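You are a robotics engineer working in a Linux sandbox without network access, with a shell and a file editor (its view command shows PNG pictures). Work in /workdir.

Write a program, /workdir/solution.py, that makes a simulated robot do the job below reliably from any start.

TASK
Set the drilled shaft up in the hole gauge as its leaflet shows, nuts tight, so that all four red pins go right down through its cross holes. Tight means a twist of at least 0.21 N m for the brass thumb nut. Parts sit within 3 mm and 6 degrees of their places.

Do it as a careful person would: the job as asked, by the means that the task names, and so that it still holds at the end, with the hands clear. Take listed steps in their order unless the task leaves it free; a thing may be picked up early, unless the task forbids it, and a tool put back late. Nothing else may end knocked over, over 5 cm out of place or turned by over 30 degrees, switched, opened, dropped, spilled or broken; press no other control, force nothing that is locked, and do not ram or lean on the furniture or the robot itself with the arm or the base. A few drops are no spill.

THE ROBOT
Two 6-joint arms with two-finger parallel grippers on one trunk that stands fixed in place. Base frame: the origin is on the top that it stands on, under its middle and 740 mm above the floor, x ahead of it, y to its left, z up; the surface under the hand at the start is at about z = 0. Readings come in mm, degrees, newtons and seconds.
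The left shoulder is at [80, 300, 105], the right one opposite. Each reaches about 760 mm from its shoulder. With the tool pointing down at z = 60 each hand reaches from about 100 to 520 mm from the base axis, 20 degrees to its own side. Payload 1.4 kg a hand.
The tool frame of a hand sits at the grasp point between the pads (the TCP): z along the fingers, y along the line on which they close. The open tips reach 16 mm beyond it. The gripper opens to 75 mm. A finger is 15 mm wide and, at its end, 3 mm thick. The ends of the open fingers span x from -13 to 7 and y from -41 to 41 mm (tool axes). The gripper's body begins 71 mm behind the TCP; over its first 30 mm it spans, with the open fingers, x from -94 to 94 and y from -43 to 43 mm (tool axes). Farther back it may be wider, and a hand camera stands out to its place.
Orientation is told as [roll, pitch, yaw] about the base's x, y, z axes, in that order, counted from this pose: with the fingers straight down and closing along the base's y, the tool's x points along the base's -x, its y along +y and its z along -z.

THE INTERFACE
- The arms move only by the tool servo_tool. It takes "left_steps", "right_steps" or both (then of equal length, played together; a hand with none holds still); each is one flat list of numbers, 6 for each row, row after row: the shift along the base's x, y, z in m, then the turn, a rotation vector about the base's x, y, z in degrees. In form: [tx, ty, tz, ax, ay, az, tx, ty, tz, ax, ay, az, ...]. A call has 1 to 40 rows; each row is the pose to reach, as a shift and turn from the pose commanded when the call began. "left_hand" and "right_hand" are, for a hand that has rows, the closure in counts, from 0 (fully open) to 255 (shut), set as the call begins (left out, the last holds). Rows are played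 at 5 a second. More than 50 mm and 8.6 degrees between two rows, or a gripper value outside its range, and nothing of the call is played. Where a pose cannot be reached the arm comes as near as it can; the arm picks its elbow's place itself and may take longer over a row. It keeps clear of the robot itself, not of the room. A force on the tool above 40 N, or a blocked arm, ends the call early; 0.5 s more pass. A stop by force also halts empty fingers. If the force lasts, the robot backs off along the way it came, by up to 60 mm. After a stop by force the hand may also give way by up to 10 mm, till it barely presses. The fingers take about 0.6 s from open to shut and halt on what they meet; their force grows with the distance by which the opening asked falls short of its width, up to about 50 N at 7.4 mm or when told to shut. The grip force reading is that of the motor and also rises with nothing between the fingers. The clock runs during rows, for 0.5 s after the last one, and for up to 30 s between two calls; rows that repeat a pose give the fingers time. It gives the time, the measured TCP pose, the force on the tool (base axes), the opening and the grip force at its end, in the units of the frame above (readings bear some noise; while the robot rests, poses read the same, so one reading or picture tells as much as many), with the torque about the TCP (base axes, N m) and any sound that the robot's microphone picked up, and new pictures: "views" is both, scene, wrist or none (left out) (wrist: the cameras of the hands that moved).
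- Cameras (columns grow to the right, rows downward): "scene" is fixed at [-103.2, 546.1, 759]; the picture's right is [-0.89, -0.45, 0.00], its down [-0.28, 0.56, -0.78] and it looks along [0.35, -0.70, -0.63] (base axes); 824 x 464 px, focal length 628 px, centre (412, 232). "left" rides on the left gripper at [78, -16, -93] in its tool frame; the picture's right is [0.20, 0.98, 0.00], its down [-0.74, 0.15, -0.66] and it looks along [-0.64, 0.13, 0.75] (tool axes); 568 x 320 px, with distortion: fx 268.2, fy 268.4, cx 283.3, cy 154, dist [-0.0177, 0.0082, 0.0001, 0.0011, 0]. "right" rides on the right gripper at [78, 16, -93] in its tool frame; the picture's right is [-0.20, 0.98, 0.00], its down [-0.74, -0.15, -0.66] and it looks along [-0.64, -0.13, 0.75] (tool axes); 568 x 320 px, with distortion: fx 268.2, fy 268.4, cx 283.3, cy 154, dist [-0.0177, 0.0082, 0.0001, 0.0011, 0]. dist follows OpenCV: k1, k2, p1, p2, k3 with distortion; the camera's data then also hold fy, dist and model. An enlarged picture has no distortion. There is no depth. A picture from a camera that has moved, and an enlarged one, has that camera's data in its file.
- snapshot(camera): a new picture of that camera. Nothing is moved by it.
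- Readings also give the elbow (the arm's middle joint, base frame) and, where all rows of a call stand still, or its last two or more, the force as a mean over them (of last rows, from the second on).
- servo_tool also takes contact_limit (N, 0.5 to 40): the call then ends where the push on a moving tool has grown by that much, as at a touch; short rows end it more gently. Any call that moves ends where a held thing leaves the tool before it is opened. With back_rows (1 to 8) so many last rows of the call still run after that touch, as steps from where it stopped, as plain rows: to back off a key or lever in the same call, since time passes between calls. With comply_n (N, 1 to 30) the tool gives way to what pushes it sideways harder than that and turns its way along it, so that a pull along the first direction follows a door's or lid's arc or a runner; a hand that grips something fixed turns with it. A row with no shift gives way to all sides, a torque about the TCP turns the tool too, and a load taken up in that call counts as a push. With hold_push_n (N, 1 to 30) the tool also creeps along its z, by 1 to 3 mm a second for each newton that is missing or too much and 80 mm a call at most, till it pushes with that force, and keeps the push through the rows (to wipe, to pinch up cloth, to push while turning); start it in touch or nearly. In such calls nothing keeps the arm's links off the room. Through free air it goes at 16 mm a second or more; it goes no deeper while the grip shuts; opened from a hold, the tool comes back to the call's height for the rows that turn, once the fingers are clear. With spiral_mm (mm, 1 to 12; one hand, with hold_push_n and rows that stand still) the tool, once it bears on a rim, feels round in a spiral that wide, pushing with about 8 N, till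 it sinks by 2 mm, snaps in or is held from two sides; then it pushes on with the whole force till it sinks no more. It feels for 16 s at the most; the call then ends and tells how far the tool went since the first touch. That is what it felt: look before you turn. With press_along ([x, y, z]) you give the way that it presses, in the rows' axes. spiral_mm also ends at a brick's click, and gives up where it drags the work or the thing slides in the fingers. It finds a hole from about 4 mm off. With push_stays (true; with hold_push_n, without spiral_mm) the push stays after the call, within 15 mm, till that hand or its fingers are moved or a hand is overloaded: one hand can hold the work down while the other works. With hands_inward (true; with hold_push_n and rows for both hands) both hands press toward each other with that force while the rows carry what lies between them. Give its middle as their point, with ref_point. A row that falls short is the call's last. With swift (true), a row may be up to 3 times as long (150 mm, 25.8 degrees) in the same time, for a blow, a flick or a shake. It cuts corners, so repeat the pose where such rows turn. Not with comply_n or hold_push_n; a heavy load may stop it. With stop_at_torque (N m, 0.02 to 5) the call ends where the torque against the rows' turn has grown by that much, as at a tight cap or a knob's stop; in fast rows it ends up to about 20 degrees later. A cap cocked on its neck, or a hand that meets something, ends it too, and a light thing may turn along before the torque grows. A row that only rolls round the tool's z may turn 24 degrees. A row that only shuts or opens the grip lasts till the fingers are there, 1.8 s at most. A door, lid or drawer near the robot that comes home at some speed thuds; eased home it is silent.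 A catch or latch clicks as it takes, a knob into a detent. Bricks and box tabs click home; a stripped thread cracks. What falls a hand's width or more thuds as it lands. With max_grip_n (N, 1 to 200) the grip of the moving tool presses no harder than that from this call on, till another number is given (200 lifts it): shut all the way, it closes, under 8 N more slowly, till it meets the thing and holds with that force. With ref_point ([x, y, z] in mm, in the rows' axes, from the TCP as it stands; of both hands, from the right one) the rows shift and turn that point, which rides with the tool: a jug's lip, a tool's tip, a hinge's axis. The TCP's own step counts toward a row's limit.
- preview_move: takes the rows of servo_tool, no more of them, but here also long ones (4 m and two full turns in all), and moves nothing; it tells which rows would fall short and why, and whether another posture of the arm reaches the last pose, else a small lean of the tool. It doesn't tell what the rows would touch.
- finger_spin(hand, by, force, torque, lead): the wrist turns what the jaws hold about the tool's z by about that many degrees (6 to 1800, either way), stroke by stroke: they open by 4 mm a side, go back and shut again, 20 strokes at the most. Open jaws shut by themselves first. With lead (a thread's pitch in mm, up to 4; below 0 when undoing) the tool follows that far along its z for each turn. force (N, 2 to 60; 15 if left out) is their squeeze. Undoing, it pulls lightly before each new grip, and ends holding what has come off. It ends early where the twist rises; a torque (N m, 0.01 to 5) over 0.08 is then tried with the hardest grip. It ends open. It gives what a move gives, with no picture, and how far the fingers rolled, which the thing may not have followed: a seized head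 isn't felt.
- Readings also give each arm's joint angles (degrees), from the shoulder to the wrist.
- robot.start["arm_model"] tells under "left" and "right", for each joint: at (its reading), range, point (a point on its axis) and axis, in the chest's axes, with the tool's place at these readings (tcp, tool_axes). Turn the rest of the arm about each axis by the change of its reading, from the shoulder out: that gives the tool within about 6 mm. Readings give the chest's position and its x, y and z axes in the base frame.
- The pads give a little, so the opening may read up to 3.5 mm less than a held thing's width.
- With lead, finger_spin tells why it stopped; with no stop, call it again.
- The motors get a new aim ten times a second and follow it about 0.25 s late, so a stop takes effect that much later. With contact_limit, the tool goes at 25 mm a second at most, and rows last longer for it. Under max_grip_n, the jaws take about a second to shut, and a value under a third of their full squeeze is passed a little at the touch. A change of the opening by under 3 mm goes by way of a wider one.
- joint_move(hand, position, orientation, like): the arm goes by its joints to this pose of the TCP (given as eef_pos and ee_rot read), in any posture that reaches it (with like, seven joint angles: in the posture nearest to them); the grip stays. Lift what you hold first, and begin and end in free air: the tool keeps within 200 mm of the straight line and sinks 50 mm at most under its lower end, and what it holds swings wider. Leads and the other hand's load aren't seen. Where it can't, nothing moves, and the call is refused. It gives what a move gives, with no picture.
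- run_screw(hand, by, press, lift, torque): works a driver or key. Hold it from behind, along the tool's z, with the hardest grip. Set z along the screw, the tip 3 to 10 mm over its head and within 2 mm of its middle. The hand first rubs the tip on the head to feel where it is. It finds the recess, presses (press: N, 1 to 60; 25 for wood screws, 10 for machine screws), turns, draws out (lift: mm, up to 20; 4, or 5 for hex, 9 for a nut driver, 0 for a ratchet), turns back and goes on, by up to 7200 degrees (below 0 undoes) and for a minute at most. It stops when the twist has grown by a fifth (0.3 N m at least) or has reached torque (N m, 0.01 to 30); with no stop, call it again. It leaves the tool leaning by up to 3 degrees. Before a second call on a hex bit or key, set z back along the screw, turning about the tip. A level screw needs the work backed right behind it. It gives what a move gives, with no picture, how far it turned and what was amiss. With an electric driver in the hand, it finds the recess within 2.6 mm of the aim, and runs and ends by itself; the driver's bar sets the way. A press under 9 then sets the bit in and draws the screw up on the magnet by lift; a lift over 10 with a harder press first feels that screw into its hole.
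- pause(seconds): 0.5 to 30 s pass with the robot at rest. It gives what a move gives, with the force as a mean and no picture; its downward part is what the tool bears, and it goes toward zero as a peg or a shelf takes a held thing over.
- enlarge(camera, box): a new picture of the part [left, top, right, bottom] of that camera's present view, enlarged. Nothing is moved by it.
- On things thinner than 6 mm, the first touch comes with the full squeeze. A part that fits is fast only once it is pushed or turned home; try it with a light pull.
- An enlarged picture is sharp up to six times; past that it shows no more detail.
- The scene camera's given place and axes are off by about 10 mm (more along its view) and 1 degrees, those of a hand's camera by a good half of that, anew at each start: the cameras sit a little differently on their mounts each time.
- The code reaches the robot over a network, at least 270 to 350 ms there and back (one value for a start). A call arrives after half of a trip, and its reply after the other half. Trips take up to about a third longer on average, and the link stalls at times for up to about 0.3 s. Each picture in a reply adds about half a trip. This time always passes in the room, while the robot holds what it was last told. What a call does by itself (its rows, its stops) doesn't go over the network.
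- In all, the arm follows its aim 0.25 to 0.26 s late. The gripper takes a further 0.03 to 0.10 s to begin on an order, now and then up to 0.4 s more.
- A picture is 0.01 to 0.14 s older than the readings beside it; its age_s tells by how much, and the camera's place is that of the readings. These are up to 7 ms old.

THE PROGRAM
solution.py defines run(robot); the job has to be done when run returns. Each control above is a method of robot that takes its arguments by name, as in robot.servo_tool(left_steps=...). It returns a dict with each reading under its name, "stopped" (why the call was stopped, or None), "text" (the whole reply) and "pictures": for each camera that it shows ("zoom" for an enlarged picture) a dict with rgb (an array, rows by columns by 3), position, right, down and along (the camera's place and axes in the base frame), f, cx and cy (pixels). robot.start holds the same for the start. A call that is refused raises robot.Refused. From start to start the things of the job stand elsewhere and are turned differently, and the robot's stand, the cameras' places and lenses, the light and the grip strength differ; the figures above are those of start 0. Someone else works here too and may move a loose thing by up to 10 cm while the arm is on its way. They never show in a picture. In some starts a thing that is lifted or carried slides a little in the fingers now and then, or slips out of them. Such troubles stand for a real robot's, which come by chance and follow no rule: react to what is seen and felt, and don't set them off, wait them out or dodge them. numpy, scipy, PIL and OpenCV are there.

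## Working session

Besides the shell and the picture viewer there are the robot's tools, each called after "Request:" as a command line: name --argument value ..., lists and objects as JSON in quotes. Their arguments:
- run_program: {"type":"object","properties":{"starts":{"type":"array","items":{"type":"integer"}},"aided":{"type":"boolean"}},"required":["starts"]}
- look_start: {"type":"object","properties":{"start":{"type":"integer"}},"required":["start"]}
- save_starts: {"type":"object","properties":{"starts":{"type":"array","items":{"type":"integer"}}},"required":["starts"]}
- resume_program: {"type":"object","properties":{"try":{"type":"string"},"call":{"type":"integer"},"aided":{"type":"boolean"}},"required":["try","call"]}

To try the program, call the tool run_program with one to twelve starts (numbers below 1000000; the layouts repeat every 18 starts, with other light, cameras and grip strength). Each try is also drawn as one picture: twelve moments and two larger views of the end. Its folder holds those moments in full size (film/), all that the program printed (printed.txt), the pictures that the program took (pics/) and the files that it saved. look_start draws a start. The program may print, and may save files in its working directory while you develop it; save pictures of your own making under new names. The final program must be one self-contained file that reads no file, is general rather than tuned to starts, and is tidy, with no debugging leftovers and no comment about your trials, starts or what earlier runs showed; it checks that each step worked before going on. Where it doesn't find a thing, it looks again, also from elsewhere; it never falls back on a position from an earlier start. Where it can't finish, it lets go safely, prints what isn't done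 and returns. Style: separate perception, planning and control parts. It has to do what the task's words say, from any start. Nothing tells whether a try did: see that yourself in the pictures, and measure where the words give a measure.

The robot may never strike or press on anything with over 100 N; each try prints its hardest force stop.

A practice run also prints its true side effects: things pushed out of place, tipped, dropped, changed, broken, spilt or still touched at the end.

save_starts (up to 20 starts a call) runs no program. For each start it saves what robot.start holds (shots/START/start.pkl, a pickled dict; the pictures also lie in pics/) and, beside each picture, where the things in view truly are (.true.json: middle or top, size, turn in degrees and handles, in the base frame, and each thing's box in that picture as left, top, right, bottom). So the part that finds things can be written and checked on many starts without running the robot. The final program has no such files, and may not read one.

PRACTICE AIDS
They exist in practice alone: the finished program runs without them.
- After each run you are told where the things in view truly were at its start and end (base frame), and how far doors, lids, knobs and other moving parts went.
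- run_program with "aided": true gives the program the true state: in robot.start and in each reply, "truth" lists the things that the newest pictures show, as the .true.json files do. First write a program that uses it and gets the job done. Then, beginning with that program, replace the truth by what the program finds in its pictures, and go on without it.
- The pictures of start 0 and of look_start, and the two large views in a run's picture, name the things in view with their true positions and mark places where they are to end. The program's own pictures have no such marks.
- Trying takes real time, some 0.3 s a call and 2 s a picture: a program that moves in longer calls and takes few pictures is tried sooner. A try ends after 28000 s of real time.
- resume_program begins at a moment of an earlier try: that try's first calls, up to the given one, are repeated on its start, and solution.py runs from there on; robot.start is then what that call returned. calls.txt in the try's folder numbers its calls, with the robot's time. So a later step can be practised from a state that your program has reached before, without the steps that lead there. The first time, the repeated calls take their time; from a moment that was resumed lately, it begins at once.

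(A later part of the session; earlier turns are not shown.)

```bash
cd /workdir; cat dev/src/20_shape.py; cat dev/dbg.py dev/build.py dev/mont.py
```

```text
# ======================================================================================
# Perception: shapes, pictures and the fitting of shapes to edges
# ======================================================================================

class Shape:
    """The edges that a rigid thing shows, and the convex solids with which it hides others."""

    def __init__(self, tint=None, pitch=2.0):
        self.tint, self.pitch = tint, pitch
        self.creases = np.empty((0, 14))    # point, tangent, two face normals, weight, tinted
        self.cones, self.solids, self.corners = [], [], []

    def _add(self, points, tangents, normal_a, normal_b, weight, tinted):
        columns = [np.broadcast_to(c, points.shape) for c in (points, tangents, normal_a, normal_b)]
        flags = np.broadcast_to([weight, tinted], (len(points), 2))
        self.creases = np.vstack([self.creases, np.hstack(columns + [flags])])

    def _shares(self, length, least=2):
        count = max(least, int(length / self.pitch + 0.37))
        return (np.arange(count)[:, None] + 0.5) / count

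    def edge(self, a, b, normal_a, normal_b, weight=1.0):
        a, b = np.asarray(a, float), np.asarray(b, float)
        trim = min(0.8 / norm(b - a), 0.2)
        shares = trim + (1 - 2 * trim) * self._shares(norm(b - a))
        self._add(a + shares * (b - a), unit(b - a), unit(normal_a), unit(normal_b), weight, True)

    def ring(self, frame, radius, height, normal_a, normal_b, weight=1.0, tinted=False):
        """A circle about frame's z; its faces' normals are given as (radial, axial)."""
        angles = 2 * np.pi * self._shares(2 * np.pi * radius, 12)
        radial = np.cos(angles) * frame[:3, 0] + np.sin(angles) * frame[:3, 1]
        axis = frame[:3, 2]
        normals = [unit(n[0] * radial + n[1] * axis) for n in (normal_a, normal_b)]
        self._add(frame[:3, 3] + radius * radial + height * axis, np.cross(axis, radial), *normals, weight, tinted)

    def solid(self, corners):
        corners = np.asarray(corners, float)
        planes = ConvexHull(corners).equations
        self.solids.append(planes[np.unique(planes.round(4), axis=0, return_index=True)[1]])
        self.corners.append(corners)

    def prism(self, frame, outline, low, high, weight=1.0):
        """Edges of an anticlockwise outline drawn out along frame's z."""
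        outline = np.asarray(outline, float)
        axis = frame[:3, 2]
        bottom, top = (carry(frame, np.c_[outline, np.full(len(outline), h)]) for h in (low, high))
        normals = unit(np.cross(np.roll(bottom, -1, axis=0) - bottom, axis))
        for i in range(len(outline)):
            self.edge(bottom[i - 1], bottom[i], normals[i - 1], -axis, weight)
            self.edge(top[i - 1], top[i], normals[i - 1], axis, weight)
            self.edge(bottom[i], top[i], normals[i - 1], normals[i], weight)

    def block(self, low, high, foot=1.0):
        """A box; foot weighs its lower edges, which shadows blur where it stands on something."""
        first = len(self.creases)
        self.prism(pose(), [(low[0], low[1]), (high[0], low[1]), (high[0], high[1]), (low[0], high[1])],
                   low[2], high[2])
        added = self.creases[first:]
        added[added[:, 2] < low[2] + 0.01, 12] *= foot
        self.solid(list(itertools.product(*zip(low, high))))

    def lathe(self, frame, profile, weight=1.0, tinted=False):
        """A body of revolution; the profile runs upward as (radius, height) from axis to axis."""
        profile = np.asarray(profile, float)
        steps = np.diff(profile, axis=0)
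        normals = unit(np.c_[steps[:, 1], -steps[:, 0]])
        for i, (radius, height) in enumerate(profile[1:-1]):
            hollow = steps[i, 0] * steps[i + 1, 1] < steps[i, 1] * steps[i + 1, 0]
            self.ring(frame, radius, height, normals[i], normals[i + 1], weight * (0.3 if hollow else 1),
                      tinted and not hollow)
        angles = np.radians(np.arange(0, 360, 30.0))
        for (r0, z0), (r1, z1) in zip(profile[:-1], profile[1:]):
            if z1 - z0 > 1.6:
                self.cones.append((frame, r0, z0, r1, z1, weight, tinted))
                self.solid(carry(frame, [(r * np.cos(a), r * np.sin(a), z)
                                         for r, z in ((max(r0, 0.1), z0), (max(r1, 0.1), z1)) for a in angles]))

    def edges_from(self, eye):
        """Rows of point, tangent, outward direction, weight and whether it outlines the tint."""
        c = self.creases
        view = unit(eye - c[:, :3])
        facing = np.c_[np.sum(view * c[:, 6:9], 1), np.sum(view * c[:, 9:12], 1)]
        outline = facing.min(1) < 0.02
        rows = [np.c_[c[:, :6], c[:, 6:9] + c[:, 9:12], c[:, 12] * np.where(outline, 1, 0.5),
                      c[:, 13] * outline][facing.max(1) > 0.02]]
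        for frame, r0, z0, r1, z1, weight, tinted in self.cones:
            ex, ey, ez = carry(inverse(frame), eye)
            cosine = (r0 + (r1 - r0) / (z1 - z0) * (ez - z0)) / max(np.hypot(ex, ey), 1e-6)
            if abs(cosine) >= 1:
                continue
            shares = 0.05 + 0.9 * self._shares(z1 - z0)
            for angle in np.arctan2(ey, ex) + np.array([-1, 1]) * np.arccos(cosine):
                radial = np.cos(angle) * frame[:3, 0] + np.sin(angle) * frame[:3, 1]
                a, b = (frame[:3, 3] + r * radial + z * frame[:3, 2] for r, z in ((r0, z0), (r1, z1)))
                rest = np.r_[unit(b - a), radial, weight, tinted]
                rows.append(np.c_[a + shares * (b - a), np.tile(rest, (len(shares), 1))])
        return np.vstack(rows)

    def hides(self, eye, points, margin):
        """Which points (in the shape's own frame) lie behind it, grown by margin, as seen from eye."""
        hidden = np.zeros(len(points), bool)
        rays = points - eye
        for planes in self.solids:
            rate = rays @ planes[:, :3].T
            rate[np.abs(rate) < 1e-9] = 1e-9
            share = (margin - planes[:, 3] - planes[:, :3] @ eye) / rate
            enter = np.where(rate < 0, share, 0).max(1)
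            hidden |= enter < np.where(rate > 0, share, 1).min(1)
        return hidden


class Picture:
    """A picture with its lens; points are given in the camera's axes (right, down, along)."""

    def __init__(self, data):
        self.rgb = np.asarray(data["rgb"], np.float32)[..., :3]
        self.size = np.array(self.rgb.shape[1::-1])
        self.focal = np.array([data["f"], data.get("fy", data["f"])], float)
        self.centre = np.array([data["cx"], data["cy"]], float) - 0.5
        self.dist = np.asarray(data.get("dist", np.zeros(5)), float)
        axes = np.array([data["right"], data["down"], data["along"]], float).T
        self.told = pose(data["position"], Rotation.from_matrix(axes).as_matrix())

    def _distort(self, flat):
        k1, k2, p1, p2, k3 = self.dist
        x, y = flat[..., 0], flat[..., 1]
        r2 = np.minimum(x * x + y * y, 3.0)
        scale = 1 + r2 * (k1 + r2 * (k2 + r2 * k3))
        return np.stack([x * scale + 2 * p1 * x * y + p2 * (r2 + 2 * x * x),
                         y * scale + p1 * (r2 + 2 * y * y) + 2 * p2 * x * y], -1)

    def project(self, points):
        points = np.asarray(points, float)
        flat = np.clip(points[..., :2] / np.maximum(points[..., 2:], 1e-3), -9, 9)
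        return self._distort(flat) * self.focal + self.centre

    def rays(self, pixels):
        flat = bent = (np.asarray(pixels, float) - self.centre) / self.focal
        for _ in range(3):
            flat = flat + bent - self._distort(flat)
        return np.concatenate([flat, np.ones_like(flat[..., :1])], -1)

    def contains(self, pixels, border=0):
        return np.all((pixels >= border) & (pixels <= self.size - 1 - border), axis=-1)

    def sample(self, pixels):
        pixels = np.asarray(pixels, np.float32)
        return cv2.remap(self.rgb, pixels[..., 0], pixels[..., 1], cv2.INTER_LINEAR, borderMode=cv2.BORDER_REPLICATE)


class Fit:
    """A shape's pose before a camera, its covariance (own axes) and how well the edges agree."""

    def __init__(self, place, covariance, score=0.0, support=0.0, seen=0.0):
        self.pose, self.covariance = place, covariance
        self.score, self.support, self.seen = score, support, seen

    def doubt(self, point=(0, 0, 0)):
        """Largest deviation of the place of a point of the shape."""
        moved = carry_spread(pose(-np.asarray(point, float)), self.covariance)
        return float(np.sqrt(np.linalg.eigvalsh(moved[:3, :3])[-1]))


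class EdgeMatches:
    """For the visible edge points of a shape, the strongest picture edges across each of them."""

    CANDIDATES = 3

    def __init__(self, shape, place, pictures, covers, reach):
        eye = inverse(place)[:3, 3]
        edges = shape.edges_from(eye)
        points = carry(place, edges[:, :3])
        free = ~shape.hides(eye, edges[:, :3], -0.3) & (points[:, 2] > 15)
        total = max(edges[free, 9].sum(), 1e-6)
        for cover, cover_place, margin in covers:
            back = inverse(cover_place)
            free[free] = ~cover.hides(back[:3, 3], carry(back, points[free]), margin)
        parts = []
        for picture in sorted(pictures, key=lambda p: -p.focal[0]):
            inside = free & picture.contains(picture.project(points), 3)
            if inside.any():
                parts.append(self._search(shape, place, picture, edges[inside], reach) + (np.flatnonzero(inside),))
                free &= ~inside
        self.count = sum(len(part[0]) for part in parts)
        if self.count:
            (self.points, self.planes, self.offsets, self.strengths, self.weights, self.scales,
             self.spans, self.indices) = (np.concatenate(column) for column in zip(*parts))
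            self.seen = self.weights.sum() / total

    def _search(self, shape, place, picture, edges, reach):
        points = carry(place, edges[:, :3])
        pixels = picture.project(points)
        along = unit(picture.project(carry(place, edges[:, :3] + 0.1 * edges[:, 3:6])) - pixels)
        across = along[:, ::-1] * (-1, 1)
        outward = picture.project(carry(place, edges[:, :3] + 0.1 * edges[:, 6:9])) - pixels
        across *= np.where(np.sum(across * outward, 1) < 0, -1, 1)[:, None]
        scales = picture.focal[0] / points[:, 2]
        span = float(np.clip(reach * np.median(scales), 2.0, 120.0))
        step = max(0.5, span / 30)
        offsets = step * np.arange(-int(span / step) - 5, int(span / step) + 6)
        lines = pixels[:, None] + offsets[:, None] * across[:, None]
        colours = sum(picture.sample(lines + side * along[:, None]) for side in (-1.2, 0, 1.2)) / 3
        change = np.zeros(colours.shape[:2], np.float32)
        change[:, 2:-2] = np.linalg.norm(colours[:, 4:] + colours[:, 3:-1] - colours[:, 1:-3] - colours[:, :-4], axis=2)
        strength = change / (change + 30 + 0.15 * colours.mean(2))
        strength *= change > 9
        if shape.tint is not None:
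            tint = shape.tint(colours)
            drop = np.zeros_like(change)
            drop[:, 5:-5] = (tint[:, :-10] + tint[:, 2:-8] - tint[:, 8:-2] - tint[:, 10:]) / 2
            outlined = edges[:, 10:] > 0
            strength *= np.where(outlined, np.clip(0.1 + 1.5 * drop, 0.03, 1), 1)
        middle = change[:, 5:-5]
        before, after = change[:, 4:-6], change[:, 6:-4]
        peaks = np.where((middle >= before) & (middle > after) & picture.contains(lines[:, 5:-5], 1),
                         strength[:, 5:-5], 0)
        best = np.argsort(-peaks, axis=1)[:, :self.CANDIDATES]
        fraction = 0.5 * (before - after) / np.minimum(before - 2 * middle + after, -1e-6)
        found = offsets[5:-5][best] + step * np.clip(np.take_along_axis(fraction, best, 1), -1, 1)
        # Each search line is turned into a plane through the eye, so that residuals need no lens.
        planes = unit(np.cross(points, edges[:, 3:6] @ place[:3, :3].T))
        per_pixel = np.sum(planes * (picture.rays(pixels + across) - picture.rays(pixels)), 1)
        planes /= np.where(np.abs(per_pixel) < 1e-9, 1e-9, per_pixel)[:, None]
        return (edges[:, :3], planes, found, np.take_along_axis(peaks, best, 1), edges[:, 9], scales,
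                np.full(len(edges), span))

    def linearise(self, place):
        """Offsets of the shape's edges along the search lines, and their change with a small move."""
        points = carry(place, self.points)
        now = np.sum(self.planes * points, 1) / points[:, 2]
        slope = ((self.planes - now[:, None] * Z) / points[:, 2:]) @ place[:3, :3]
        return now, np.c_[slope, np.radians(np.cross(self.points, slope))]

    def weigh(self, now, width):
        """Residuals to the likeliest candidates, and the belief in each of them."""
        misses = self.offsets - now[:, None]
        likely = self.strengths / (1 + (misses / width[:, None]) ** 2) ** 2
        best = likely.argmax(1)[:, None]
        return np.take_along_axis(misses, best, 1)[:, 0], likely.max(1)


def fit_shape(shape, guess, covariance, pictures, covers=(), reaches=(4, 2, 1, 0.5), begin=None):
    """Moves a shape from its guessed pose before the camera onto the edges in the pictures.

    covers lists (shape, pose, margin) of what may hide it; reaches are the search distances by round.
    """
    place = guess if begin is None else begin
    prior = np.linalg.inv(covariance)
    for reach in reaches:
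        matches = EdgeMatches(shape, place, pictures, covers, reach)
        if matches.count < 6:
            return Fit(guess, covariance)
        for share in (0.8, 0.55, 0.35, 0.25):
            now, slopes = matches.linearise(place)
            width = np.maximum(share * matches.spans, 0.7)
            misses, belief = matches.weigh(now, width)
            weights = matches.weights * belief / (width ** 2 + (0.15 * matches.scales) ** 2)
            information = slopes.T @ (slopes * weights[:, None]) + prior
            pull = slopes.T @ (weights * misses) - prior @ as_move(inverse(guess) @ place)
            place = place @ small_move(np.linalg.solve(information, pull))
    belief = matches.weigh(matches.linearise(place)[0], np.maximum(1.2, 0.4 * matches.scales))[1]
    support = float(matches.weights @ np.minimum(belief / 0.4, 1))
    return Fit(place, np.linalg.inv(information), support / matches.weights.sum(), support, matches.seen)

from lib import *
import pickle,json,glob
np.set_printoptions(precision=2,suppress=True,linewidth=180)
def draw(pic,items,scale=2,covers=()):
    im=cv2.resize(pic.rgb.astype(np.uint8),None,fx=scale,fy=scale,interpolation=cv2.INTER_CUBIC)
    for it in items:
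        sh,T=it[:2]; col=it[2] if len(it)>2 else (255,0,255)
        eye=inverse(T)[:3,3];e=sh.edges_from(eye);P=carry(T,e[:,:3]);f=~sh.hides(eye,e[:,:3],-.3)&(P[:,2]>10)
        for c,cp,m in covers:
            b=inverse(cp);f&=~c.hides(b[:3,3],carry(b,P),m)
        for u in (pic.project(P[f])+.5)*scale-.5:
            cv2.circle(im,(int(u[0]*16),int(u[1]*16)),12,col,-1,cv2.LINE_AA,4)
    return im
def show(ims,cols=2,name='a'):
    h=max(i.shape[0] for i in ims);w=max(i.shape[1] for i in ims)
    W=np.zeros((h*((len(ims)+cols-1)//cols),w*cols,3),np.uint8)
    for k,i in enumerate(ims): W[k//cols*h:k//cols*h+i.shape[0],k%cols*w:k%cols*w+i.shape[1]]=i
    cv2.imwrite(f'/workdir/pics/{name}.png',W[...,::-1])
def readpose(d,h): return pose(d[h+'_eef_pos'],Rotation.from_euler('xyz',d[h+'_ee_rot'],degrees=True).as_matrix()@DOWN)
def readq(d,h): return np.array(d[h+'_joint angles'])[[0,1,3,4,5,6]]
def bundle(build,par,free,obs,iters=4,reach=(2,1,.6,.5),psig=None,verbose=True):
    """obs: list of dict(T,guess,cov,pics,covers,arg)"""
    par=dict(par);par0=dict(par)
    for it in range(iters):
        n=len(free);A=np.diag([1/(psig or {}).get(k,5.)**2 for k in free]);b=-A@np.array([par[k]-par0[k] for k in free]);sc=[];cache={}
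        for o in obs:
            arg=o.get('arg')
            if arg not in cache: cache[arg]=(build(par,arg),[build({**par,k:par[k]+1e-4},arg) for k in free])
            sh,shs=cache[arg]
            f=fit_shape(sh,o['guess'],o['cov'],o['pics'],o.get('covers',()),reach,begin=o['T']);o['T']=f.pose;o['fit']=f;sc.append(f.score)
            m=EdgeMatches(sh,f.pose,o['pics'],o.get('covers',()),reach[-1]*(2 if it<iters-2 else 1))
            if m.count<6: continue
            now,J=m.linearise(f.pose);w=np.maximum(.4*m.spans,.8);r,bel=m.weigh(now,w);W=m.weights*bel/w**2
            eye=inverse(f.pose)[:3,3];e0=sh.edges_from(eye)
            D=[]
            for s2 in shs:
                e1=s2.edges_from(eye)
                D.append(np.sum(J[:,:3]*(e1-e0)[m.indices,:3],1)/1e-4 if len(e1)==len(e0) else np.zeros(len(J)))
            D=np.array(D).T;P=np.linalg.inv(o['cov'])
            H=J.T@(J*W[:,None])+P;g=J.T@(W*r)-P@as_move(inverse(o['guess'])@f.pose);B=D.T@(J*W[:,None])
            A+=D.T@(D*W[:,None])-B@np.linalg.solve(H,B.T);b+=D.T@(W*r)-B@np.linalg.solve(H,g)
        d=np.linalg.solve(A,b)
        for k,x in zip(free,d): par[k]+=float(x)
    if verbose: print('score %.2f'%np.mean(sc),' '.join('%s=%.2f(%.2f)'%(k,par[k],s) for k,s in zip(free,np.sqrt(np.diag(np.linalg.inv(A))))))
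    return par
import glob,sys
src=''.join(open(f).read() for f in sorted(glob.glob('/workdir/dev/src/*.py'))).rstrip()+'\n'
open('/workdir/dev/lib.py','w').write(src)
import sys
from PIL import Image,ImageDraw
def mont(files,out,cols=2,scale=1):
    ims=[Image.open(f).convert('RGB') for f in files]
    ims=[i.resize((int(i.width*scale),int(i.height*scale)),Image.LANCZOS) if scale!=1 else i for i in ims]
    w=max(i.width for i in ims);h=max(i.height for i in ims)
    W=Image.new('RGB',(w*cols,h*((len(ims)+cols-1)//cols)))
    for k,i in enumerate(ims):
        W.paste(i,((k%cols)*w,(k//cols)*h)); ImageDraw.Draw(W).text(((k%cols)*w+3,(k//cols)*h+3),files[k].split('/')[-1],fill=(255,0,255))
    W.save(out)
if __name__=='__main__':
    mont(sys.argv[4:],'/workdir/pics/'+sys.argv[1]+'.png',int(sys.argv[2]),float(sys.argv[3]))
```

```bash
cd /workdir; cat dev/kin.py dev/exp.py dev/t_finger.py dev/t_base.py dev/t_arm.py solution.py; ls shots shots/11 shots/11/pics runs/005_start11 | head -80
```

```text
import numpy as np
from scipy.spatial.transform import Rotation as Rot
np.set_printoptions(precision=2,suppress=True,linewidth=170)
DOWN=np.diag([-1.,1.,-1.])
def rx(d): c,s=np.cos(np.radians(d)),np.sin(np.radians(d)); return np.array([[1,0,0],[0,c,-s],[0,s,c]])
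def ry(d): c,s=np.cos(np.radians(d)),np.sin(np.radians(d)); return np.array([[c,0,s],[0,1,0],[-s,0,c]])
def rz(d): c,s=np.cos(np.radians(d)),np.sin(np.radians(d)); return np.array([[c,-s,0],[s,c,0],[0,0,1]])
LO=np.array([-148,-88,2,-88,2,-118.]);HI=np.array([173,118,175,88,178,118.])
def fk(h,q):
    s=1 if h=='right' else -1
    R=rz(s*q[0]); p=np.array([60,-300*s,105.])+R@[20,0,0]
    R=R@ry(q[1]); p=p+R@[0,0,264]
    R=R@ry(q[2]-90); p=p+R@[245,0,60]
    R=R@ry(q[3]-90); p=p+R@[0,0,-74]
    R=R@rx(-s*(q[4]-90))@rz(-s*q[5]); p=p+R@[-44,0,-166.3]
    return p,R@DOWN
def ik(h,p,R):
    s=1 if h=='right' else -1
    W=p-44*R[:,0]-166.3*R[:,2]-[60,-300*s,105]
    a=np.degrees(np.arctan2(W[1],W[0]))
    M=rz(-a)@R@DOWN
    th,ph,ps=Rot.from_matrix(M).as_euler('YXZ',degrees=True)
    w=rz(-a)@W-[20,0,0]+ry(th)@[0,0,74]
    L1,L2=264,np.hypot(245,60); D=np.hypot(w[0],w[2])
    c=(D*D-L1*L1-L2*L2)/(2*L1*L2)
    if abs(c)>1: return None
    e=np.degrees(np.arccos(c))
    q2=np.degrees(np.arctan2(w[0],w[2])-np.arctan2(L2*np.sin(np.radians(e)),L1+L2*c))
    q3=e+np.degrees(np.arctan2(60,245))
    return np.array([s*a,q2,q3,th-q2-q3+180,90-s*ph,-s*ps])
def ok(h,p,R,m=3):
    q=ik(h,np.array(p,float),R)
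    return q is not None and (q>LO+m).all() and (q<HI-m).all() and q[2]>25
if __name__=='__main__':
    q=np.array([0.41,26.31,73.83,81.72,89.69,0.65]);p,R=fk('right',q);print(p,Rot.from_matrix(R@DOWN).as_euler('xyz',degrees=True),ik('right',p,R))
    q=np.array([0.47,25.39,76.66,78.84,89.83,0.64]);p,R=fk('left',q);print(p,Rot.from_matrix(R@DOWN).as_euler('xyz',degrees=True),ik('left',p,R))
    for tilt in (0,-15,-30,-45,15,30,45):
      for yaw in (0,90):
        o=[]
        for z in (10,40,80,120,160,200):
            rs=[r for r in range(40,800,5) if ok('right',[60+r,-300,z],ry(tilt)@rz(yaw)@DOWN)]
            o.append((z,rs[0],rs[-1]) if rs else None)
        print(tilt,yaw,o)
import sys,time,pickle
sys.path.insert(0,'/workdir/dev')
from kin import *
class Arm:
    def __init__(s,robot,h,log):
        s.r=robot;s.h=h;s.log=log;s.take(robot.start);s.cp,s.cR=s.p.copy(),s.R.copy()
    def take(s,d):
        s.d=d;h=s.h
        s.q=np.array(d[h+'_joint angles'])[[0,1,3,4,5,6]]
        s.p=np.array(d[h+'_eef_pos']);s.R=Rot.from_euler('xyz',d[h+'_ee_rot'],degrees=True).as_matrix()@DOWN
    def cmd(s,p,R,hold=0,step=30,**kw):
        dp=np.array(p,float)-s.cp;dr=Rot.from_matrix(R@s.cR.T).as_rotvec(degrees=True)
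        n=int(max(1,np.ceil(np.linalg.norm(dp)/step),np.ceil(np.linalg.norm(dr)/7)))
        rows=[np.r_[dp/1000,dr]*min(1,(i+1)/n) for i in range(n+hold)]
        return s.rows(rows,**kw)
    def rows(s,rows,**kw):
        t=time.time()
        d=s.r.servo_tool(**{s.h+'_steps':[float(x) for x in np.ravel(rows)]},**kw)
        s.cp=s.cp+np.array(rows[-1][:3])*1000;s.cR=Rot.from_rotvec(rows[-1][3:],degrees=True).as_matrix()@s.cR
        s.take(d);s.log.append(dict(h=s.h,cp=s.cp.copy(),cR=s.cR.copy(),d=d,kw=kw))
        print('t%.1f(%.1fs)'%(d['clock'],time.time()-t),'cmd',s.cp,'err',s.p-s.cp,Rot.from_matrix(s.R@s.cR.T).as_rotvec(degrees=True),'q',s.q,'F',d[s.h+'_ft_force'],'w',d[s.h+'_gripper_width'],d['stopped'])
        return d
    def zoom(s,box,cam=None):
        t=time.time()
        d=s.r.enlarge(camera=cam or s.h,box=box);s.log.append(dict(h=s.h,zoom=box,d=d));print('zoom %.1fs'%(time.time()-t));return d
def jcmd(a,q,hold=0,**kw):
    """joint-space straight line"""
    q0=ik(a.h,a.cp,a.cR)
    for n in range(1,41):
        P=[fk(a.h,q0+(q-q0)*i/n) for i in range(n+1)]
        if all(np.linalg.norm(P[i+1][0]-P[i][0])<35 and Rot.from_matrix(P[i+1][1]@P[i][1].T).magnitude()<0.13 for i in range(n)): break
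    rows=[np.r_[(p-a.cp)/1000,Rot.from_matrix(R@a.cR.T).as_rotvec(degrees=True)] for p,R in P[1:]]
    return a.rows(rows+[rows[-1]]*hold,**kw)
def proj(pic,X):
    X=np.atleast_2d(X)-pic['position'];z=X@pic['along']
    return np.c_[X@pic['right']/z*pic['f']+pic['cx'],X@pic['down']/z*pic['f']+pic['cy']]
CAM={'right':(np.array([77.6,16.1,-93.4]),np.array([[-0.203,0.979,0.0],[-0.738,-0.153,-0.657],[-0.643,-0.133,0.754]]).T),
     'left':(np.array([77.6,-16.1,-93.4]),np.array([[0.203,0.979,0.0],[-0.738,0.153,-0.657],[-0.643,0.133,0.754]]).T)}
def lookpose(h,target,R,dist,up=0.25):
    c,M=CAM[h]; ray=R@(M@[0,-up,1]); ray/=np.linalg.norm(ray)
    return np.array(target)-ray*dist-R@c
from dbg import *
MOUNT={'right':small_move([77.9,15.75,-93.5,-29.44,-36.2,96.93]),'left':small_move([77.7,-16.25,-94.7,-34.25,-27.9,74.75])}
par=dict(xa=6.3,ya=0,za=16,ta=3,xb=-7,zb=14,yk=7.7,zk=-11.7,yc=22.7,zc=-48.6,yd=22.7,zd=-61,yf=3,zf=-48,xg=-45,yg=2.4,zg=-30,xf=6.3,xt=6.3,yb=0)
def build(p,w,solid=False):
    s=Shape(pitch=1.5)
    for sg in (1,-1):
        v=lambda x,y,z:np.array([x,sg*(y+w/2),z])
        A=v(p['xt'],p['ya'],p['za']);A2=v(p['xt'],p['ta'],p['za']);B=v(p['xb'],p['yb'],p['zb'])
        K,C,D,F,G=(v(p.get('x'+k,p['xa']),p['y'+k],p['z'+k]) for k in 'kcdfg')
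        inn=-sg*Y;out=sg*Y+.3*Z
        s.edge(A2,K,X,out);s.edge(K+.05*(C-K),C-.05*(C-K),X,out);s.edge(A,A2,X,Z,2)
        s.edge(A+.1*(F-A),F,X,inn,.4);s.edge(A,B,inn,Z);s.edge(B,G,inn,-X+.7*Z)
        s.edge(C+.15*(D-C),D-.15*(D-C),X,sg*Y,1)
        if sg==1 and w>40: s.edge(D-2*Y,D-16*Y,X,-Z,1)
    return s
obs=[]
for s in range(18):
    d=pickle.load(open(f'/workdir/shots/{s}/start.pkl','rb'))
    for h in MOUNT: obs.append(dict(pics=[Picture(d['pictures'][h])],arg=75.,h=h))
for s in (0,4,11,12):
    log=pickle.load(open(f'/workdir/runs/005_start{s}/log.pkl','rb'))
    for i,e in enumerate(log):
        if 'kw' in e and e['h']+'_hand' in e['kw'] and e['kw'][e['h']+'_hand']<255:
            h=e['h'];obs.append(dict(pics=[Picture(e['d']['pictures'][h]),Picture(log[i+1]['d']['pictures']['zoom'])],arg={0:75,100:45.9,180:21.9}[e['kw'][h+'_hand']],h=h,s=s))
for o in obs:
    M=MOUNT[o['h']];o['guess']=inverse(M);o['cov']=spread((3.5,3.5,6.5),.4,M);sh=build(par,o['arg'])
    o['T']=max((fit_shape(sh,o['guess'],o['cov'],o['pics'],reaches=(6,3,1.5),begin=inverse(M@pose(t))) for t in itertools.product((-5,5),(-7,0,7),(-6,6))),key=lambda f:f.support).pose
free=[k for k in par if k not in('za','xa','zf','zg')]
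ps={k:2 for k in par}
for r in ((3,2),(2,1),(1,.6),(1,.5)): par=bundle(build,par,free,obs,4,r,ps)
print({k:round(v,2) for k,v in par.items()})
mv=np.array([as_move(inverse(MOUNT[o['h']])@inverse(o['T'])) for o in obs])
print('cam axes: mean',mv[:36].mean(0),'std',mv[:36].std(0),'scores',np.array([o['fit'].score for o in obs]))
for o,m in list(zip(obs,mv))[36:]: print(o['s'],o['h'],o['arg'],m,mv[2*o['s']+(o['h']=='left')] if o['arg']==75 else '')
pickle.dump((par,{(o['s'],o['h']):inverse(o['T']) for o in obs[36:] if o['arg']==75}),open('finger.pkl','wb'))
from dbg import *
fpar,mounts=pickle.load(open('finger.pkl','rb'))
def fingers(w):
    s=Shape()
    for sg in (1,-1):
        v=lambda L:[(x,sg*(y+w/2),z) for x,y,z in L]
        s.solid(v([(6.3,0,16),(6.3,3,16),(-7,0,14),(-7,3,14),(6.3,7.7,-12),(6.3,1,-12),(-29,1,-12),(-29,7.7,-12)]))
        s.solid(v([(6.3,7.7,-12),(6.3,1,-12),(-29,1,-12),(-29,7.7,-12),(6.3,23,-48),(6.3,23,-62),(6.3,3,-62),(-72,3,-62),(-72,15,-62)]))
    s.block((-94,-45,-90),(7,45,-62))
    return s
def teal(c):
    s=c.sum(-1)+30
    return np.clip(((c[...,1]+c[...,2])/2-c[...,0])/s*14-.35,0,1)
par=dict(h=15,px=102,pr=9,ph=52,pc=1.5,sr=4,sh=77,sc=1,dx=60,dy=13,dr=3,dh=23,dc=1,L=125,W=45)
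def build(p,arg=None):
    s=Shape(teal,2.5)
    s.block((-p['L'],-p['W'],0),(p['L'],p['W'],p['h']),.5)
    for a in (-1,1):
        s.lathe(pose((a*p['px'],0,0)),[(0,p['h']),(p['pr'],p['h']),(p['pr'],p['ph']-p['pc']),(p['pr']-p['pc'],p['ph']),(p['sr'],p['ph']),(p['sr'],p['sh']-p['sc']),(p['sr']-p['sc'],p['sh']),(0,p['sh'])])
        for b in (-1,1):
            s.lathe(pose((a*p['dx'],b*p['dy'],0)),[(0,p['h']),(p['dr'],p['h']),(p['dr'],p['dh']-p['dc']),(p['dr']-p['dc'],p['dh']),(0,p['dh'])])
    return s
if __name__=='__main__':
  obs=[];F=fingers(75);sh=build(par)
  for s,by in {11:-60,4:-60,0:-360,12:-10}.items():
    log=pickle.load(open(f'/workdir/runs/005_start{s}/log.pkl','rb'))
    B=pose((286.6,by,0),rot_z(-90))
    for i,e in enumerate(log):
        h=e['h']
        if 'kw' in e and h+'_hand' not in e['kw'] and h in e['d'].get('pictures',{}):
            pics=[Picture(e['d']['pictures'][h])]
            for z in log[i+1:i+3]:
                if 'zoom' not in z: break
                pics.append(Picture(z['d']['pictures']['zoom']))
            tool=readpose(e['d'],h);M=mounts[s,h];G=inverse(tool@M)@B
            o=dict(pics=pics,guess=G,cov=spread(8,4,inverse(B)@tool),covers=[(F,inverse(M),2)],s=s,h=h,q=readq(e['d'],h),tool=tool,B=B,told=pics[0].told,cmd=pose(e['cp'],e['cR']),F=e['d'][h+'_ft_force'])
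            f=fit_shape(sh,G,o['cov'],pics[:1],o['covers'],(30,15,8,4,2));o['T']=f.pose;o['fit']=f
            obs.append(o)
  print(np.array([o['fit'].score for o in obs]))
  z=[o for o in obs if len(o['pics'])>1 and o['fit'].score>.5]
  free=[k for k in par if k not in 'LW']
  for r in ((4,3),(2,1.5),(1,.6),(.6,.4)): par=bundle(build,par,free,z,3,r)
  print({k:round(v,2) for k,v in par.items()})
  sh=build(par)
  for o in obs:
    o['fit']=fit_shape(sh,o['guess'],o['cov'],o['pics'],o['covers'],(8,4,2,1,.6),begin=o['T']);o['T']=o['fit'].pose
    o['wide']=fit_shape(sh,o['guess'],o['cov'],o['pics'][:1],o['covers'],(1,.6),begin=o['T']).pose
  print(np.array([o['fit'].score for o in obs]))
  print('wide-vs-zoom',np.mean([as_move(o['wide']@inverse(o['T'])) for o in z],0),np.std([as_move(o['wide']@inverse(o['T'])) for o in z],0),np.mean([o['wide'][:3,3]-o['T'][:3,3] for o in z],0),np.std([o['wide'][:3,3]-o['T'][:3,3] for o in z],0))
  show([draw(p,[(sh,o['T'])],1.5,o['covers']) for o in (z[9],z[11]) for p in o['pics'][:2]])
  for o in obs: del o['pics'],o['covers']
  pickle.dump(obs,open('baseobs.pkl','wb'))
from dbg import *
import t_base
fpar,mounts=pickle.load(open('finger.pkl','rb'))
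obs=[o for o in pickle.load(open('baseobs.pkl','rb')) if o['fit'].score>.8]
MOUNT={'right':small_move([77.9,15.75,-93.5,-29.44,-36.2,96.93]),'left':small_move([77.7,-16.25,-94.7,-34.25,-27.9,74.75])}
def axes(h,q):
    s=SIDE[h];fr=arm_frames(h,q)
    R5=fr[2][:3,:3]
    return [(np.array([60,-300*s,0.]),s*Z),(fr[0][:3,3],fr[0][:3,1]),(fr[1][:3,3],fr[1][:3,1]),(fr[2][:3,3],fr[2][:3,1]),(fr[3][:3,3],-s*R5[:,0]),(fr[3][:3,3],-s*fr[3][:3,2])],fr
def grav(h,q):
    ax,fr=axes(h,q)
    coms=[(1,1.47,carry(fr[0],(0,0,132))),(2,.98,carry(fr[1],(120,0,54))),(3,.47,carry(fr[2],(0,0,-50))),(4,.4,carry(fr[3],(0,0,0))),(5,.8,carry(fr[3],(0,0,-75)))]
    return np.array([sum(m*9.81e-3*np.cross(c-p,-Z)@a for k,m,c in coms if k>=j) for j,(p,a) in enumerate(ax)])
if __name__=='__main__':
 for key in sorted({(o['s'],o['h']) for o in obs}):
    O=[o for o in obs if (o['s'],o['h'])==key];h=key[1]
    for o in O:
        o['cam']=o['B']@inverse(o['T']);o['qa']=solve_joints(h,o['tool']);o['qb']=solve_joints(h,o['told']@inverse(MOUNT[h]))
        o['qt']=solve_joints(h,o['cam']@inverse(mounts[key]));o['g']=grav(h,o['qb'])
    print(key,len(O))
    e=np.array([np.r_[(o['cam']@inverse(mounts[key]))[:3,3]-o['tool'][:3,3],turn_vector((o['cam']@inverse(mounts[key]))[:3,:3]@o['tool'][:3,:3].T)] for o in O]);print('  tool err',e.mean(0),e.std(0))
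    e=np.array([o['qt']-o['qb'] for o in O]);print('  joint err',e.mean(0),e.std(0))
    if key in((4,'right'),):
        for o in O: print('     ',o['qb'],o['qt']-o['qb'],o['g'],solve_joints(h,o['cmd'])-o['qb'])
    for src in ('qa','qb'):
      for mode in (0,1):
        def res(x,w=True):
            r=[]
            for o in O:
                q=o[src]+x[:6]+mode*x[6:12]*o['g']
                cam=tool_pose(h,q)@mounts[key]@small_move(x[12:18]);B=o['B']@small_move(x[18:24]*[1,1,1,0,0,1])
                T=inverse(cam)@B
                r.append(np.r_[as_move(inverse(o['T'])@T)])
            r=np.array(r)
            return np.r_[(r/[.5,.5,.5,.15,.15,.15]).ravel(),x/np.r_[[2]*6,[1]*6,[1]*3,[.3]*3,[2,2,3,1,1,.1]]] if w else r
        s=least_squares(res,np.zeros(24));print('  ',src,mode,'rms',res(s.x,False).std(0),'off',s.x[:6],'sag',s.x[6:12],'mnt',s.x[12:18],'B',s.x[18:21])
import sys
sys.path.insert(0,'/workdir/dev')
from exp import *
def run(robot):
    log=[]
    ys={11:-60,4:-60,0:-360,12:-10}
    sc=robot.start['pictures']['scene']['position']
    import glob
    for s in ys:
        if np.allclose(pickle.load(open(f'/workdir/shots/{s}/start.pkl','rb'))['pictures']['scene']['position'],sc,atol=.1): by=ys[s]
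    rng=np.random.default_rng(1)
    for h in ('right','left'):
        if h=='left' and by<-200: continue
        a=Arm(robot,h,log); s=1 if h=='right' else -1
        a.cmd([330,-280*s,190],ry(-20)@DOWN)
        n=0
        while n<(36 if h=='right' else 24):
            R=rz(rng.uniform(-110,110))@ry(rng.uniform(-35,25))@rx(rng.uniform(-20,20))@DOWN
            p=lookpose(h,[287,by+rng.uniform(-30,30),15],R,rng.uniform(190,300))
            if not ok(h,p,R,5) or p[2]<135 or p[0]>400 or p[0]<150 or p[1]>170: continue
            if min((p+R@v)[2] for v in ([94,0,-80],[-94,0,-71],[0,60,-71],[0,-60,-71]))<130: continue
            q=ik(h,p,R); q0=ik(h,a.cp,a.cR)
            if min(fk(h,q0+(q-q0)*t)[0][2] for t in np.linspace(0,1,9))<125: continue
            if max(fk(h,q0+(q-q0)*t)[0][0] for t in np.linspace(0,1,9))>420: continue
            d=jcmd(a,q,hold=2,views='wrist'); n+=1
            if n%4==0 and h=='right':
                for y in (-85,85):
                    u=proj(d['pictures'][h],[287,by+y,35])[0]
                    u=np.clip(u,[95,54],[568-95,320-54]).astype(int)
                    a.zoom([int(u[0]-94),int(u[1]-53),int(u[0]+94),int(u[1]+53)])
        jcmd(a,np.array([-10,-10,95,60,90,0.]))
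        for c in (0,100,180,255):
            a.cmd(a.cp,a.cR,hold=4,views='wrist',**{h+'_hand':c})
            a.zoom([142,70,426,230])
    pickle.dump(log,open('log.pkl','wb'))
runs/005_start11:
calls.txt
film
film.png
log.pkl
pics
printed.txt
solution.py

shots:
0
1
10
11
12
13
14
15
16
17
2
3
4
5
6
7
8
9

shots/11:
pics
start.pkl

shots/11/pics:
000_left.json
000_left.png
000_left.true.json
000_right.json
000_right.png
000_right.true.json
000_scene.json
000_scene.png
000_scene.true.json
```

View /workdir/start0/pics/000_scene.png

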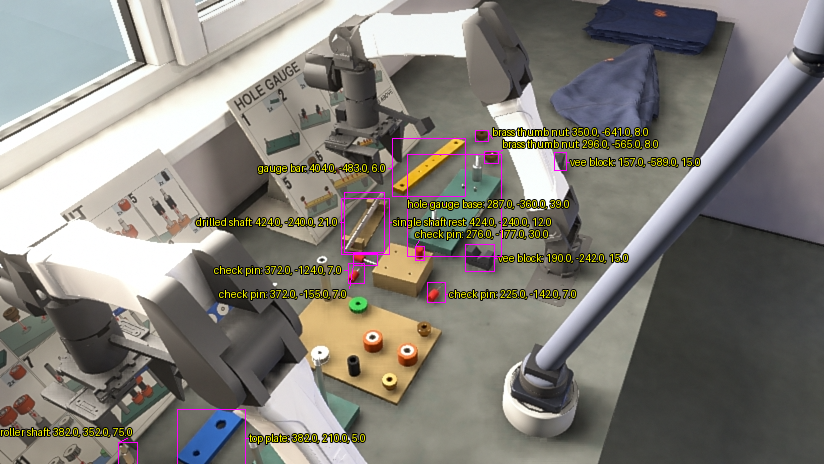

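```bash
cd /workdir; cat shots/11/pics/000_scene.true.json | head -60; python3 - <<'E'
import json,glob
for s in range(18):
    T={}
    for c in ('scene','left','right'):
        j=json.load(open(f'shots/{s}/pics/000_{c}.true.json'))
        L=j if isinstance(j,list) else j.get('things',j)
        for t in L:
            k=(t['name'],tuple(t.get('middle',t.get('top'))))
            T[k]=t
    print(s,' | '.join('%s %s %s'%(k[0].replace('check ','').replace('brass thumb ','').replace('single shaft ','').replace('drilled ','').replace(' block','').replace('gauge ',''),','.join('%.0f'%x for x in k[1]),t.get('turn','')) for k,t in sorted(T.items()) if any(w in k[0] for w in('pin','vee','thumb','gauge bar','drilled','hole gauge base'))))
E
```

```text
{"time_s": 0.0, "things": [{"name": "vee block", "centre": [159.0, -168.0, 15.0], "size": [20.0, 46.0, 30.0], "yaw": -79.0, "tilt": 0, "foot_top_z": [0.0, 30.0], "box": [505, 298, 532, 334]}, {"name": "vee block", "centre": [193.0, -325.0, 15.0], "size": [20.0, 46.0, 30.0], "yaw": 65.0, "tilt": 0, "foot_top_z": [0.0, 30.0], "box": [600, 263, 623, 299]}, {"name": "drilled shaft", "centre": [450.0, 94.0, 21.0], "size": [180.0, 10.0, 10.0], "yaw": -89.0, "tilt": 0, "foot_top_z": [16.0, 26.0], "box": [274, 159, 382, 178]}, {"name": "gauge bar", "centre": [434.0, -146.0, 6.0], "size": [232.0, 28.0, 12.0], "yaw": 80.0, "tilt": 0, "foot_top_z": [0.0, 12.0], "box": [403, 152, 540, 175]}, {"name": "check pin", "centre": [279.0, 176.0, 30.0], "size": [14.0, 14.0, 50.0], "yaw": 63.0, "tilt": 0, "foot_top_z": [5.0, 55.0], "box": [278, 260, 289, 273]}, {"name": "check pin", "centre": [318.0, 156.0, 30.0], "size": [14.0, 14.0, 50.0], "yaw": 63.0, "tilt": 0, "foot_top_z": [5.0, 55.0], "box": [290, 235, 300, 247]}, {"name": "check pin", "centre":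 [259.0, 137.0, 30.0], "size": [14.0, 14.0, 50.0], "yaw": 63.0, "tilt": 0, "foot_top_z": [5.0, 55.0], "box": [305, 269, 316, 282]}, {"name": "check pin", "centre": [383.0, 51.0, 7.0], "size": [14.0, 14.0, 50.0], "yaw": 51.0, "tilt": 90, "foot_top_z": [0.0, 14.0], "box": [351, 191, 371, 217]}, {"name": "brass thumb nut", "centre": [240.0, -221.0, 8.0], "size": [30.0, 30.0, 16.0], "yaw": 164.0, "tilt": 0, "foot_top_z": [0.0, 16.0], "box": [530, 253, 550, 272]}, {"name": "brass thumb nut", "centre": [310.0, -228.0, 8.0], "size": [30.0, 30.0, 16.0], "yaw": 129.0, "tilt": 0, "foot_top_z": [0.0, 16.0], "box": [525, 212, 544, 231]}, {"name": "long pillar", "centre": [382.0, 256.0, 52.0], "size": [16.0, 16.0, 88.0], "yaw": 90.0, "tilt": 0, "foot_top_z": [8.0, 96.0], "box": [215, 194, 240, 226]}, {"name": "roller shaft", "centre": [382.0, 368.0, 75.0], "size": [10.0, 10.0, 130.0], "yaw": 90.0, "tilt": 0, "foot_top_z": [10.0, 140.0], "box": [132, 194, 164, 229]}, {"name": "thumb nut", "centre": [322.0, 256.0, 16.0], "size": [30.0, 30.0, 16.0], "yaw": 90.0, "tilt": 0, "foot_top_z": [8.0, 24.0], "box": [224, 244, 245, 263]}, {"name": "toothed pulley", "centre": [322.0, 368.0, 15.0], "size": [26.0, 26.0, 14.0], "yaw": 90.0, "tilt": 0, "foot_top_z": [8.0, 22.0], "box": [166, 255, 174, 272]}, {"name": "kitting board", "centre": [292.0, 312.0, 17.0], "size": [152.0, 224.0, 33.0], "yaw": -90.0, "tilt": 0, "foot_top_z": [0.0, 33.0], "box": [153, 209, 254, 351]}, {"name": "feed roller", "centre": [262.0, 312.0, 19.0], "size": [30.0, 30.0, 22.0], "yaw": 90.0, "tilt": 0, "foot_top_z": [8.0, 30.0], "box": [188, 283, 211, 306]}]}Traceback (most recent call last):
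  File "<stdin>", line 8, in <module>
TypeError: 'NoneType' object is not iterable
```

```bash
cd /workdir; ls pics; ls runs/003_start11/pics runs/004_start11/pics runs/002_start11/pics | grep png | tr '\n' ' '; cat runs/005_start11/printed.txt | tail -5
```

```text
a.png
b.png
m0.png
m1.png
m2.png
000_left.png 000_right.png 000_scene.png 001_zoom.png 002_zoom.png 003_zoom.png 004_zoom.png 005_zoom.png 006_zoom.png 007_zoom.png 008_zoom.png 010_zoom.png 000_left.png 000_right.png 000_scene.png 002_right.png 002_scene.png 004_zoom.png 055_right.png 057_right.png 058_zoom.png 059_right.png 060_zoom.png 061_right.png 063_zoom.png 064_right.png 065_zoom.png 066_right.png 067_zoom.png 069_right.png 070_zoom.png 000_left.png 000_right.png 000_scene.png 054_scene.png 055_zoom.png 056_zoom.png 057_scene.png 058_zoom.png 059_zoom.png 061_scene.png 062_zoom.png 063_zoom.png 064_scene.png 065_zoom.png 066_zoom.png 069_scene.png zoom 0.4s
t234.1(0.9s) cmd [370.   354.66 224.03] err [-0.7  -0.86 -5.43] [-0.31  0.76  0.49] q [-9.9 -9.8 95.8 59.8 90.2  0.6] F [-0.4, -0.1, -1.7] w 21.7 None
zoom 0.5s
t236.9(1.0s) cmd [370.   354.66 224.03] err [-0.9  -0.86 -4.53] [-0.17  0.48  0.34] q [ -9.8 -10.   95.8  59.7  90.2   0.5] F [0.5, 0.2, -0.2] w 0.0 None
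zoom 0.6s
```

```bash
cd /workdir; cat > dev/truth.py <<'E'
import json,glob
def things(s):
    T={}
    for c in ('scene','left','right'):
        j=json.load(open(f'/workdir/shots/{s}/pics/000_{c}.true.json'))
        for t in j['things']: T[(t['name'],tuple(t['centre']))]=t
    return [t for k,t in sorted(T.items())]
if __name__=='__main__':
  for s in range(18):
    print(s,' | '.join('%s %s y%.0f%s'%(t['name'].replace('check ','').replace('brass thumb ','').replace('single shaft ','').replace('drilled ','').replace(' block','').replace('gauge ',''),','.join('%.0f'%x for x in t['centre']),t['yaw'],' t%d'%t['tilt'] if t['tilt'] else '') for t in things(s) if any(w in t['name'] for w in('pin','vee','brass thumb','gauge bar','drilled','hole gauge base'))))
E
python3 dev/truth.py; cd runs; python3 ../dev/mont.py m0 3 0.8 003_start11/pics/0{57_right,58_zoom,59_right,60_zoom,61_right,63_zoom,64_right,65_zoom,66_right,67_zoom,69_right,70_zoom}.png
```

```text
0 nut 296,-565,8 y57 | nut 350,-641,8 y47 | pin 225,-142,7 y175 t90 | pin 276,-177,30 y96 | pin 372,-155,7 y88 t90 | pin 372,-124,7 y-177 t90 | shaft 424,-240,21 y-82 | bar 404,-483,6 y-99 | hole base 287,-360,39 y-90 | vee 157,-589,15 y-4 | vee 190,-242,15 y-93
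1 nut 182,-400,8 y-101 | nut 286,-317,8 y-164 | pin 168,79,7 y-93 t90 | pin 173,30,7 y37 t90 | pin 336,107,30 y95 | pin 339,63,30 y95 | shaft 421,4,21 y-111 | bar 411,-346,6 y-107 | vee 161,-71,15 y151 | vee 245,-375,15 y54
2 nut 345,-281,8 y72 | nut 372,-189,8 y44 | pin 205,108,7 y117 t90 | pin 345,204,7 y113 t90 | shaft 433,120,21 y-74 | bar 444,-255,6 y96 | pin holder 311,140,18 y-90 | vee 167,57,15 y70 | vee 193,-267,15 y148
3 nut 233,-336,8 y22 | nut 291,-263,8 y-119 | pin 134,98,7 y-144 t90 | pin 169,188,7 y109 t90 | pin 322,125,30 y-90 t4 | pin 351,185,30 y77 | shaft 417,65,21 y-88 | bar 430,-260,6 y-89 | pin holder 324,169,18 y-103 | vee 158,1,15 y166 | vee 416,-62,15 y-116
4 nut 284,-318,8 y-166 | nut 348,-259,8 y134 | pin 117,136,7 y-96 t90 | pin 319,120,30 y81 | pin 363,114,30 y81 | pin 369,157,30 y81 | shaft 427,65,21 y-90 | bar 427,-190,6 y-90 | vee 239,-249,15 y-15 | vee 372,-48,15 y106
5 nut 294,-242,8 y-18 | nut 333,-119,8 y-18 | pin 98,176,7 y-25 t90 | pin 239,168,30 y90 | pin 300,145,7 y-45 t90 | pin 316,233,7 y163 t90 | shaft 384,157,21 y-102 | bar 401,-139,6 y-89 | pin holder 261,190,18 y-90 | vee 150,-221,15 y-21 | vee 298,-381,15 y49
6 nut 357,-231,8 y162 | nut 368,-131,8 y124 | pin 127,123,7 y-32 t90 | pin 289,118,30 y90 | pin 333,162,30 y90 | pin 341,88,7 y-78 t90 | shaft 415,55,21 y-88 | bar 420,-175,6 y-90 | pin holder 311,140,18 y-90 | vee 242,-255,15 y-19 | vee 397,-338,15 y-69
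7 nut 236,-337,8 y77 | nut 300,-261,8 y61 | pin 178,126,30 y159 | pin 183,211,30 y90 t5 | pin 237,181,30 y82 | pin 351,143,7 y31 t90 | shaft 439,120,21 y-85 | bar 427,-182,6 y102 | vee 149,-5,15 y3 | vee 342,-423,15 y-33
8 nut 333,-655,8 y-130 | nut 357,-594,8 y170 | pin 136,-129,7 y179 t90 | pin 363,-150,30 y83 | pin 379,-205,7 y-21 t90 | shaft 431,-205,21 y-91 t1 | bar 428,-544,6 y-83 | hole base 287,-360,39 y-90 | pin holder 338,-169,18 y-97 | vee 70,-491,15 y-106 | vee 192,-320,15 y53
9 nut 245,-389,8 y60 | nut 361,-262,8 y161 | pin 151,128,7 y80 t90 | pin 204,101,30 y89 | pin 248,100,30 y89 | pin 249,144,30 y89 | shaft 399,41,21 y-69 | bar 428,-210,6 y-90 | vee 160,-16,15 y128 | vee 279,-271,15 y31
10 nut 268,-202,8 y-88 | nut 342,-257,8 y89 | pin 117,87,7 y-150 t90 | pin 280,191,30 y86 | pin 324,188,30 y86 | pin 361,234,7 y-172 t90 | shaft 415,121,21 y-85 | bar 422,-131,6 y-96 | pin holder 304,211,18 y-94 | vee 185,-234,15 y62 | vee 279,-306,15 y-49
11 nut 240,-221,8 y164 | nut 310,-228,8 y129 | pin 259,137,30 y63 | pin 279,176,30 y63 | pin 318,156,30 y63 | pin 383,51,7 y51 t90 | shaft 450,94,21 y-89 | bar 434,-146,6 y80 | vee 159,-168,15 y-79 | vee 193,-325,15 y65
12 nut 335,-170,8 y-95 | nut 350,-234,8 y46 | pin 161,227,7 y-25 t90 | pin 307,194,30 y90 | pin 352,238,30 y90 | pin 359,156,7 y-87 t90 | shaft 427,120,21 y-91 | bar 421,-112,6 y-88 | pin holder 330,216,18 y-90 | vee 181,-184,15 y-9 | vee 189,-52,15 y-35
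13 nut 254,-249,8 y-116 | nut 325,-288,8 y12 | pin 224,113,7 y-86 t90 | pin 316,144,30 y96 | pin 355,192,30 y96 | pin 359,148,30 y96 | shaft 432,100,21 y-95 | bar 424,-193,6 y-93 | vee 95,-25,15 y60 | vee 157,-149,15 y-89
14 nut 337,-345,8 y13 | nut 368,-256,8 y-61 | pin 154,176,7 y-142 t90 | pin 317,134,30 y97 | pin 356,183,30 y97 | pin 360,118,30 y-61 t2 | shaft 427,65,21 y-90 | bar 426,-209,6 y-92 | vee 223,-275,15 y-134 | vee 288,-250,15 y134
15 nut 327,-279,8 y-68 | nut 436,-150,8 y85 | pin 191,206,7 y-87 t90 | pin 318,108,30 y90 | pin 362,108,30 y90 | pin 362,152,30 y90 | shaft 428,50,21 y-88 | bar 446,-302,6 y96 | vee 176,-199,15 y68 | vee 271,-298,15 y-167
16 nut 319,-424,8 y101 | nut 336,-487,8 y-2 | pin 103,-169,7 y-123 t90 | pin 149,-4,7 y162 t90 | pin 378,-78,7 y158 t90 | shaft 427,-135,21 y-90 | bar 414,-389,6 y-94 | hole base 286,-260,39 y-90 | vee 126,-492,15 y1 | vee 261,-485,15 y-51
17 nut 187,-204,8 y44 | nut 356,-253,8 y88 | pin 174,84,7 y55 t90 | pin 178,150,7 y-144 t90 | pin 364,208,29 y-156 t7 | shaft 410,111,21 y-91 | bar 407,-158,6 y87 | pin holder 326,173,18 y-79 | vee 177,35,15 y-80 | vee 212,-288,15 y24
```

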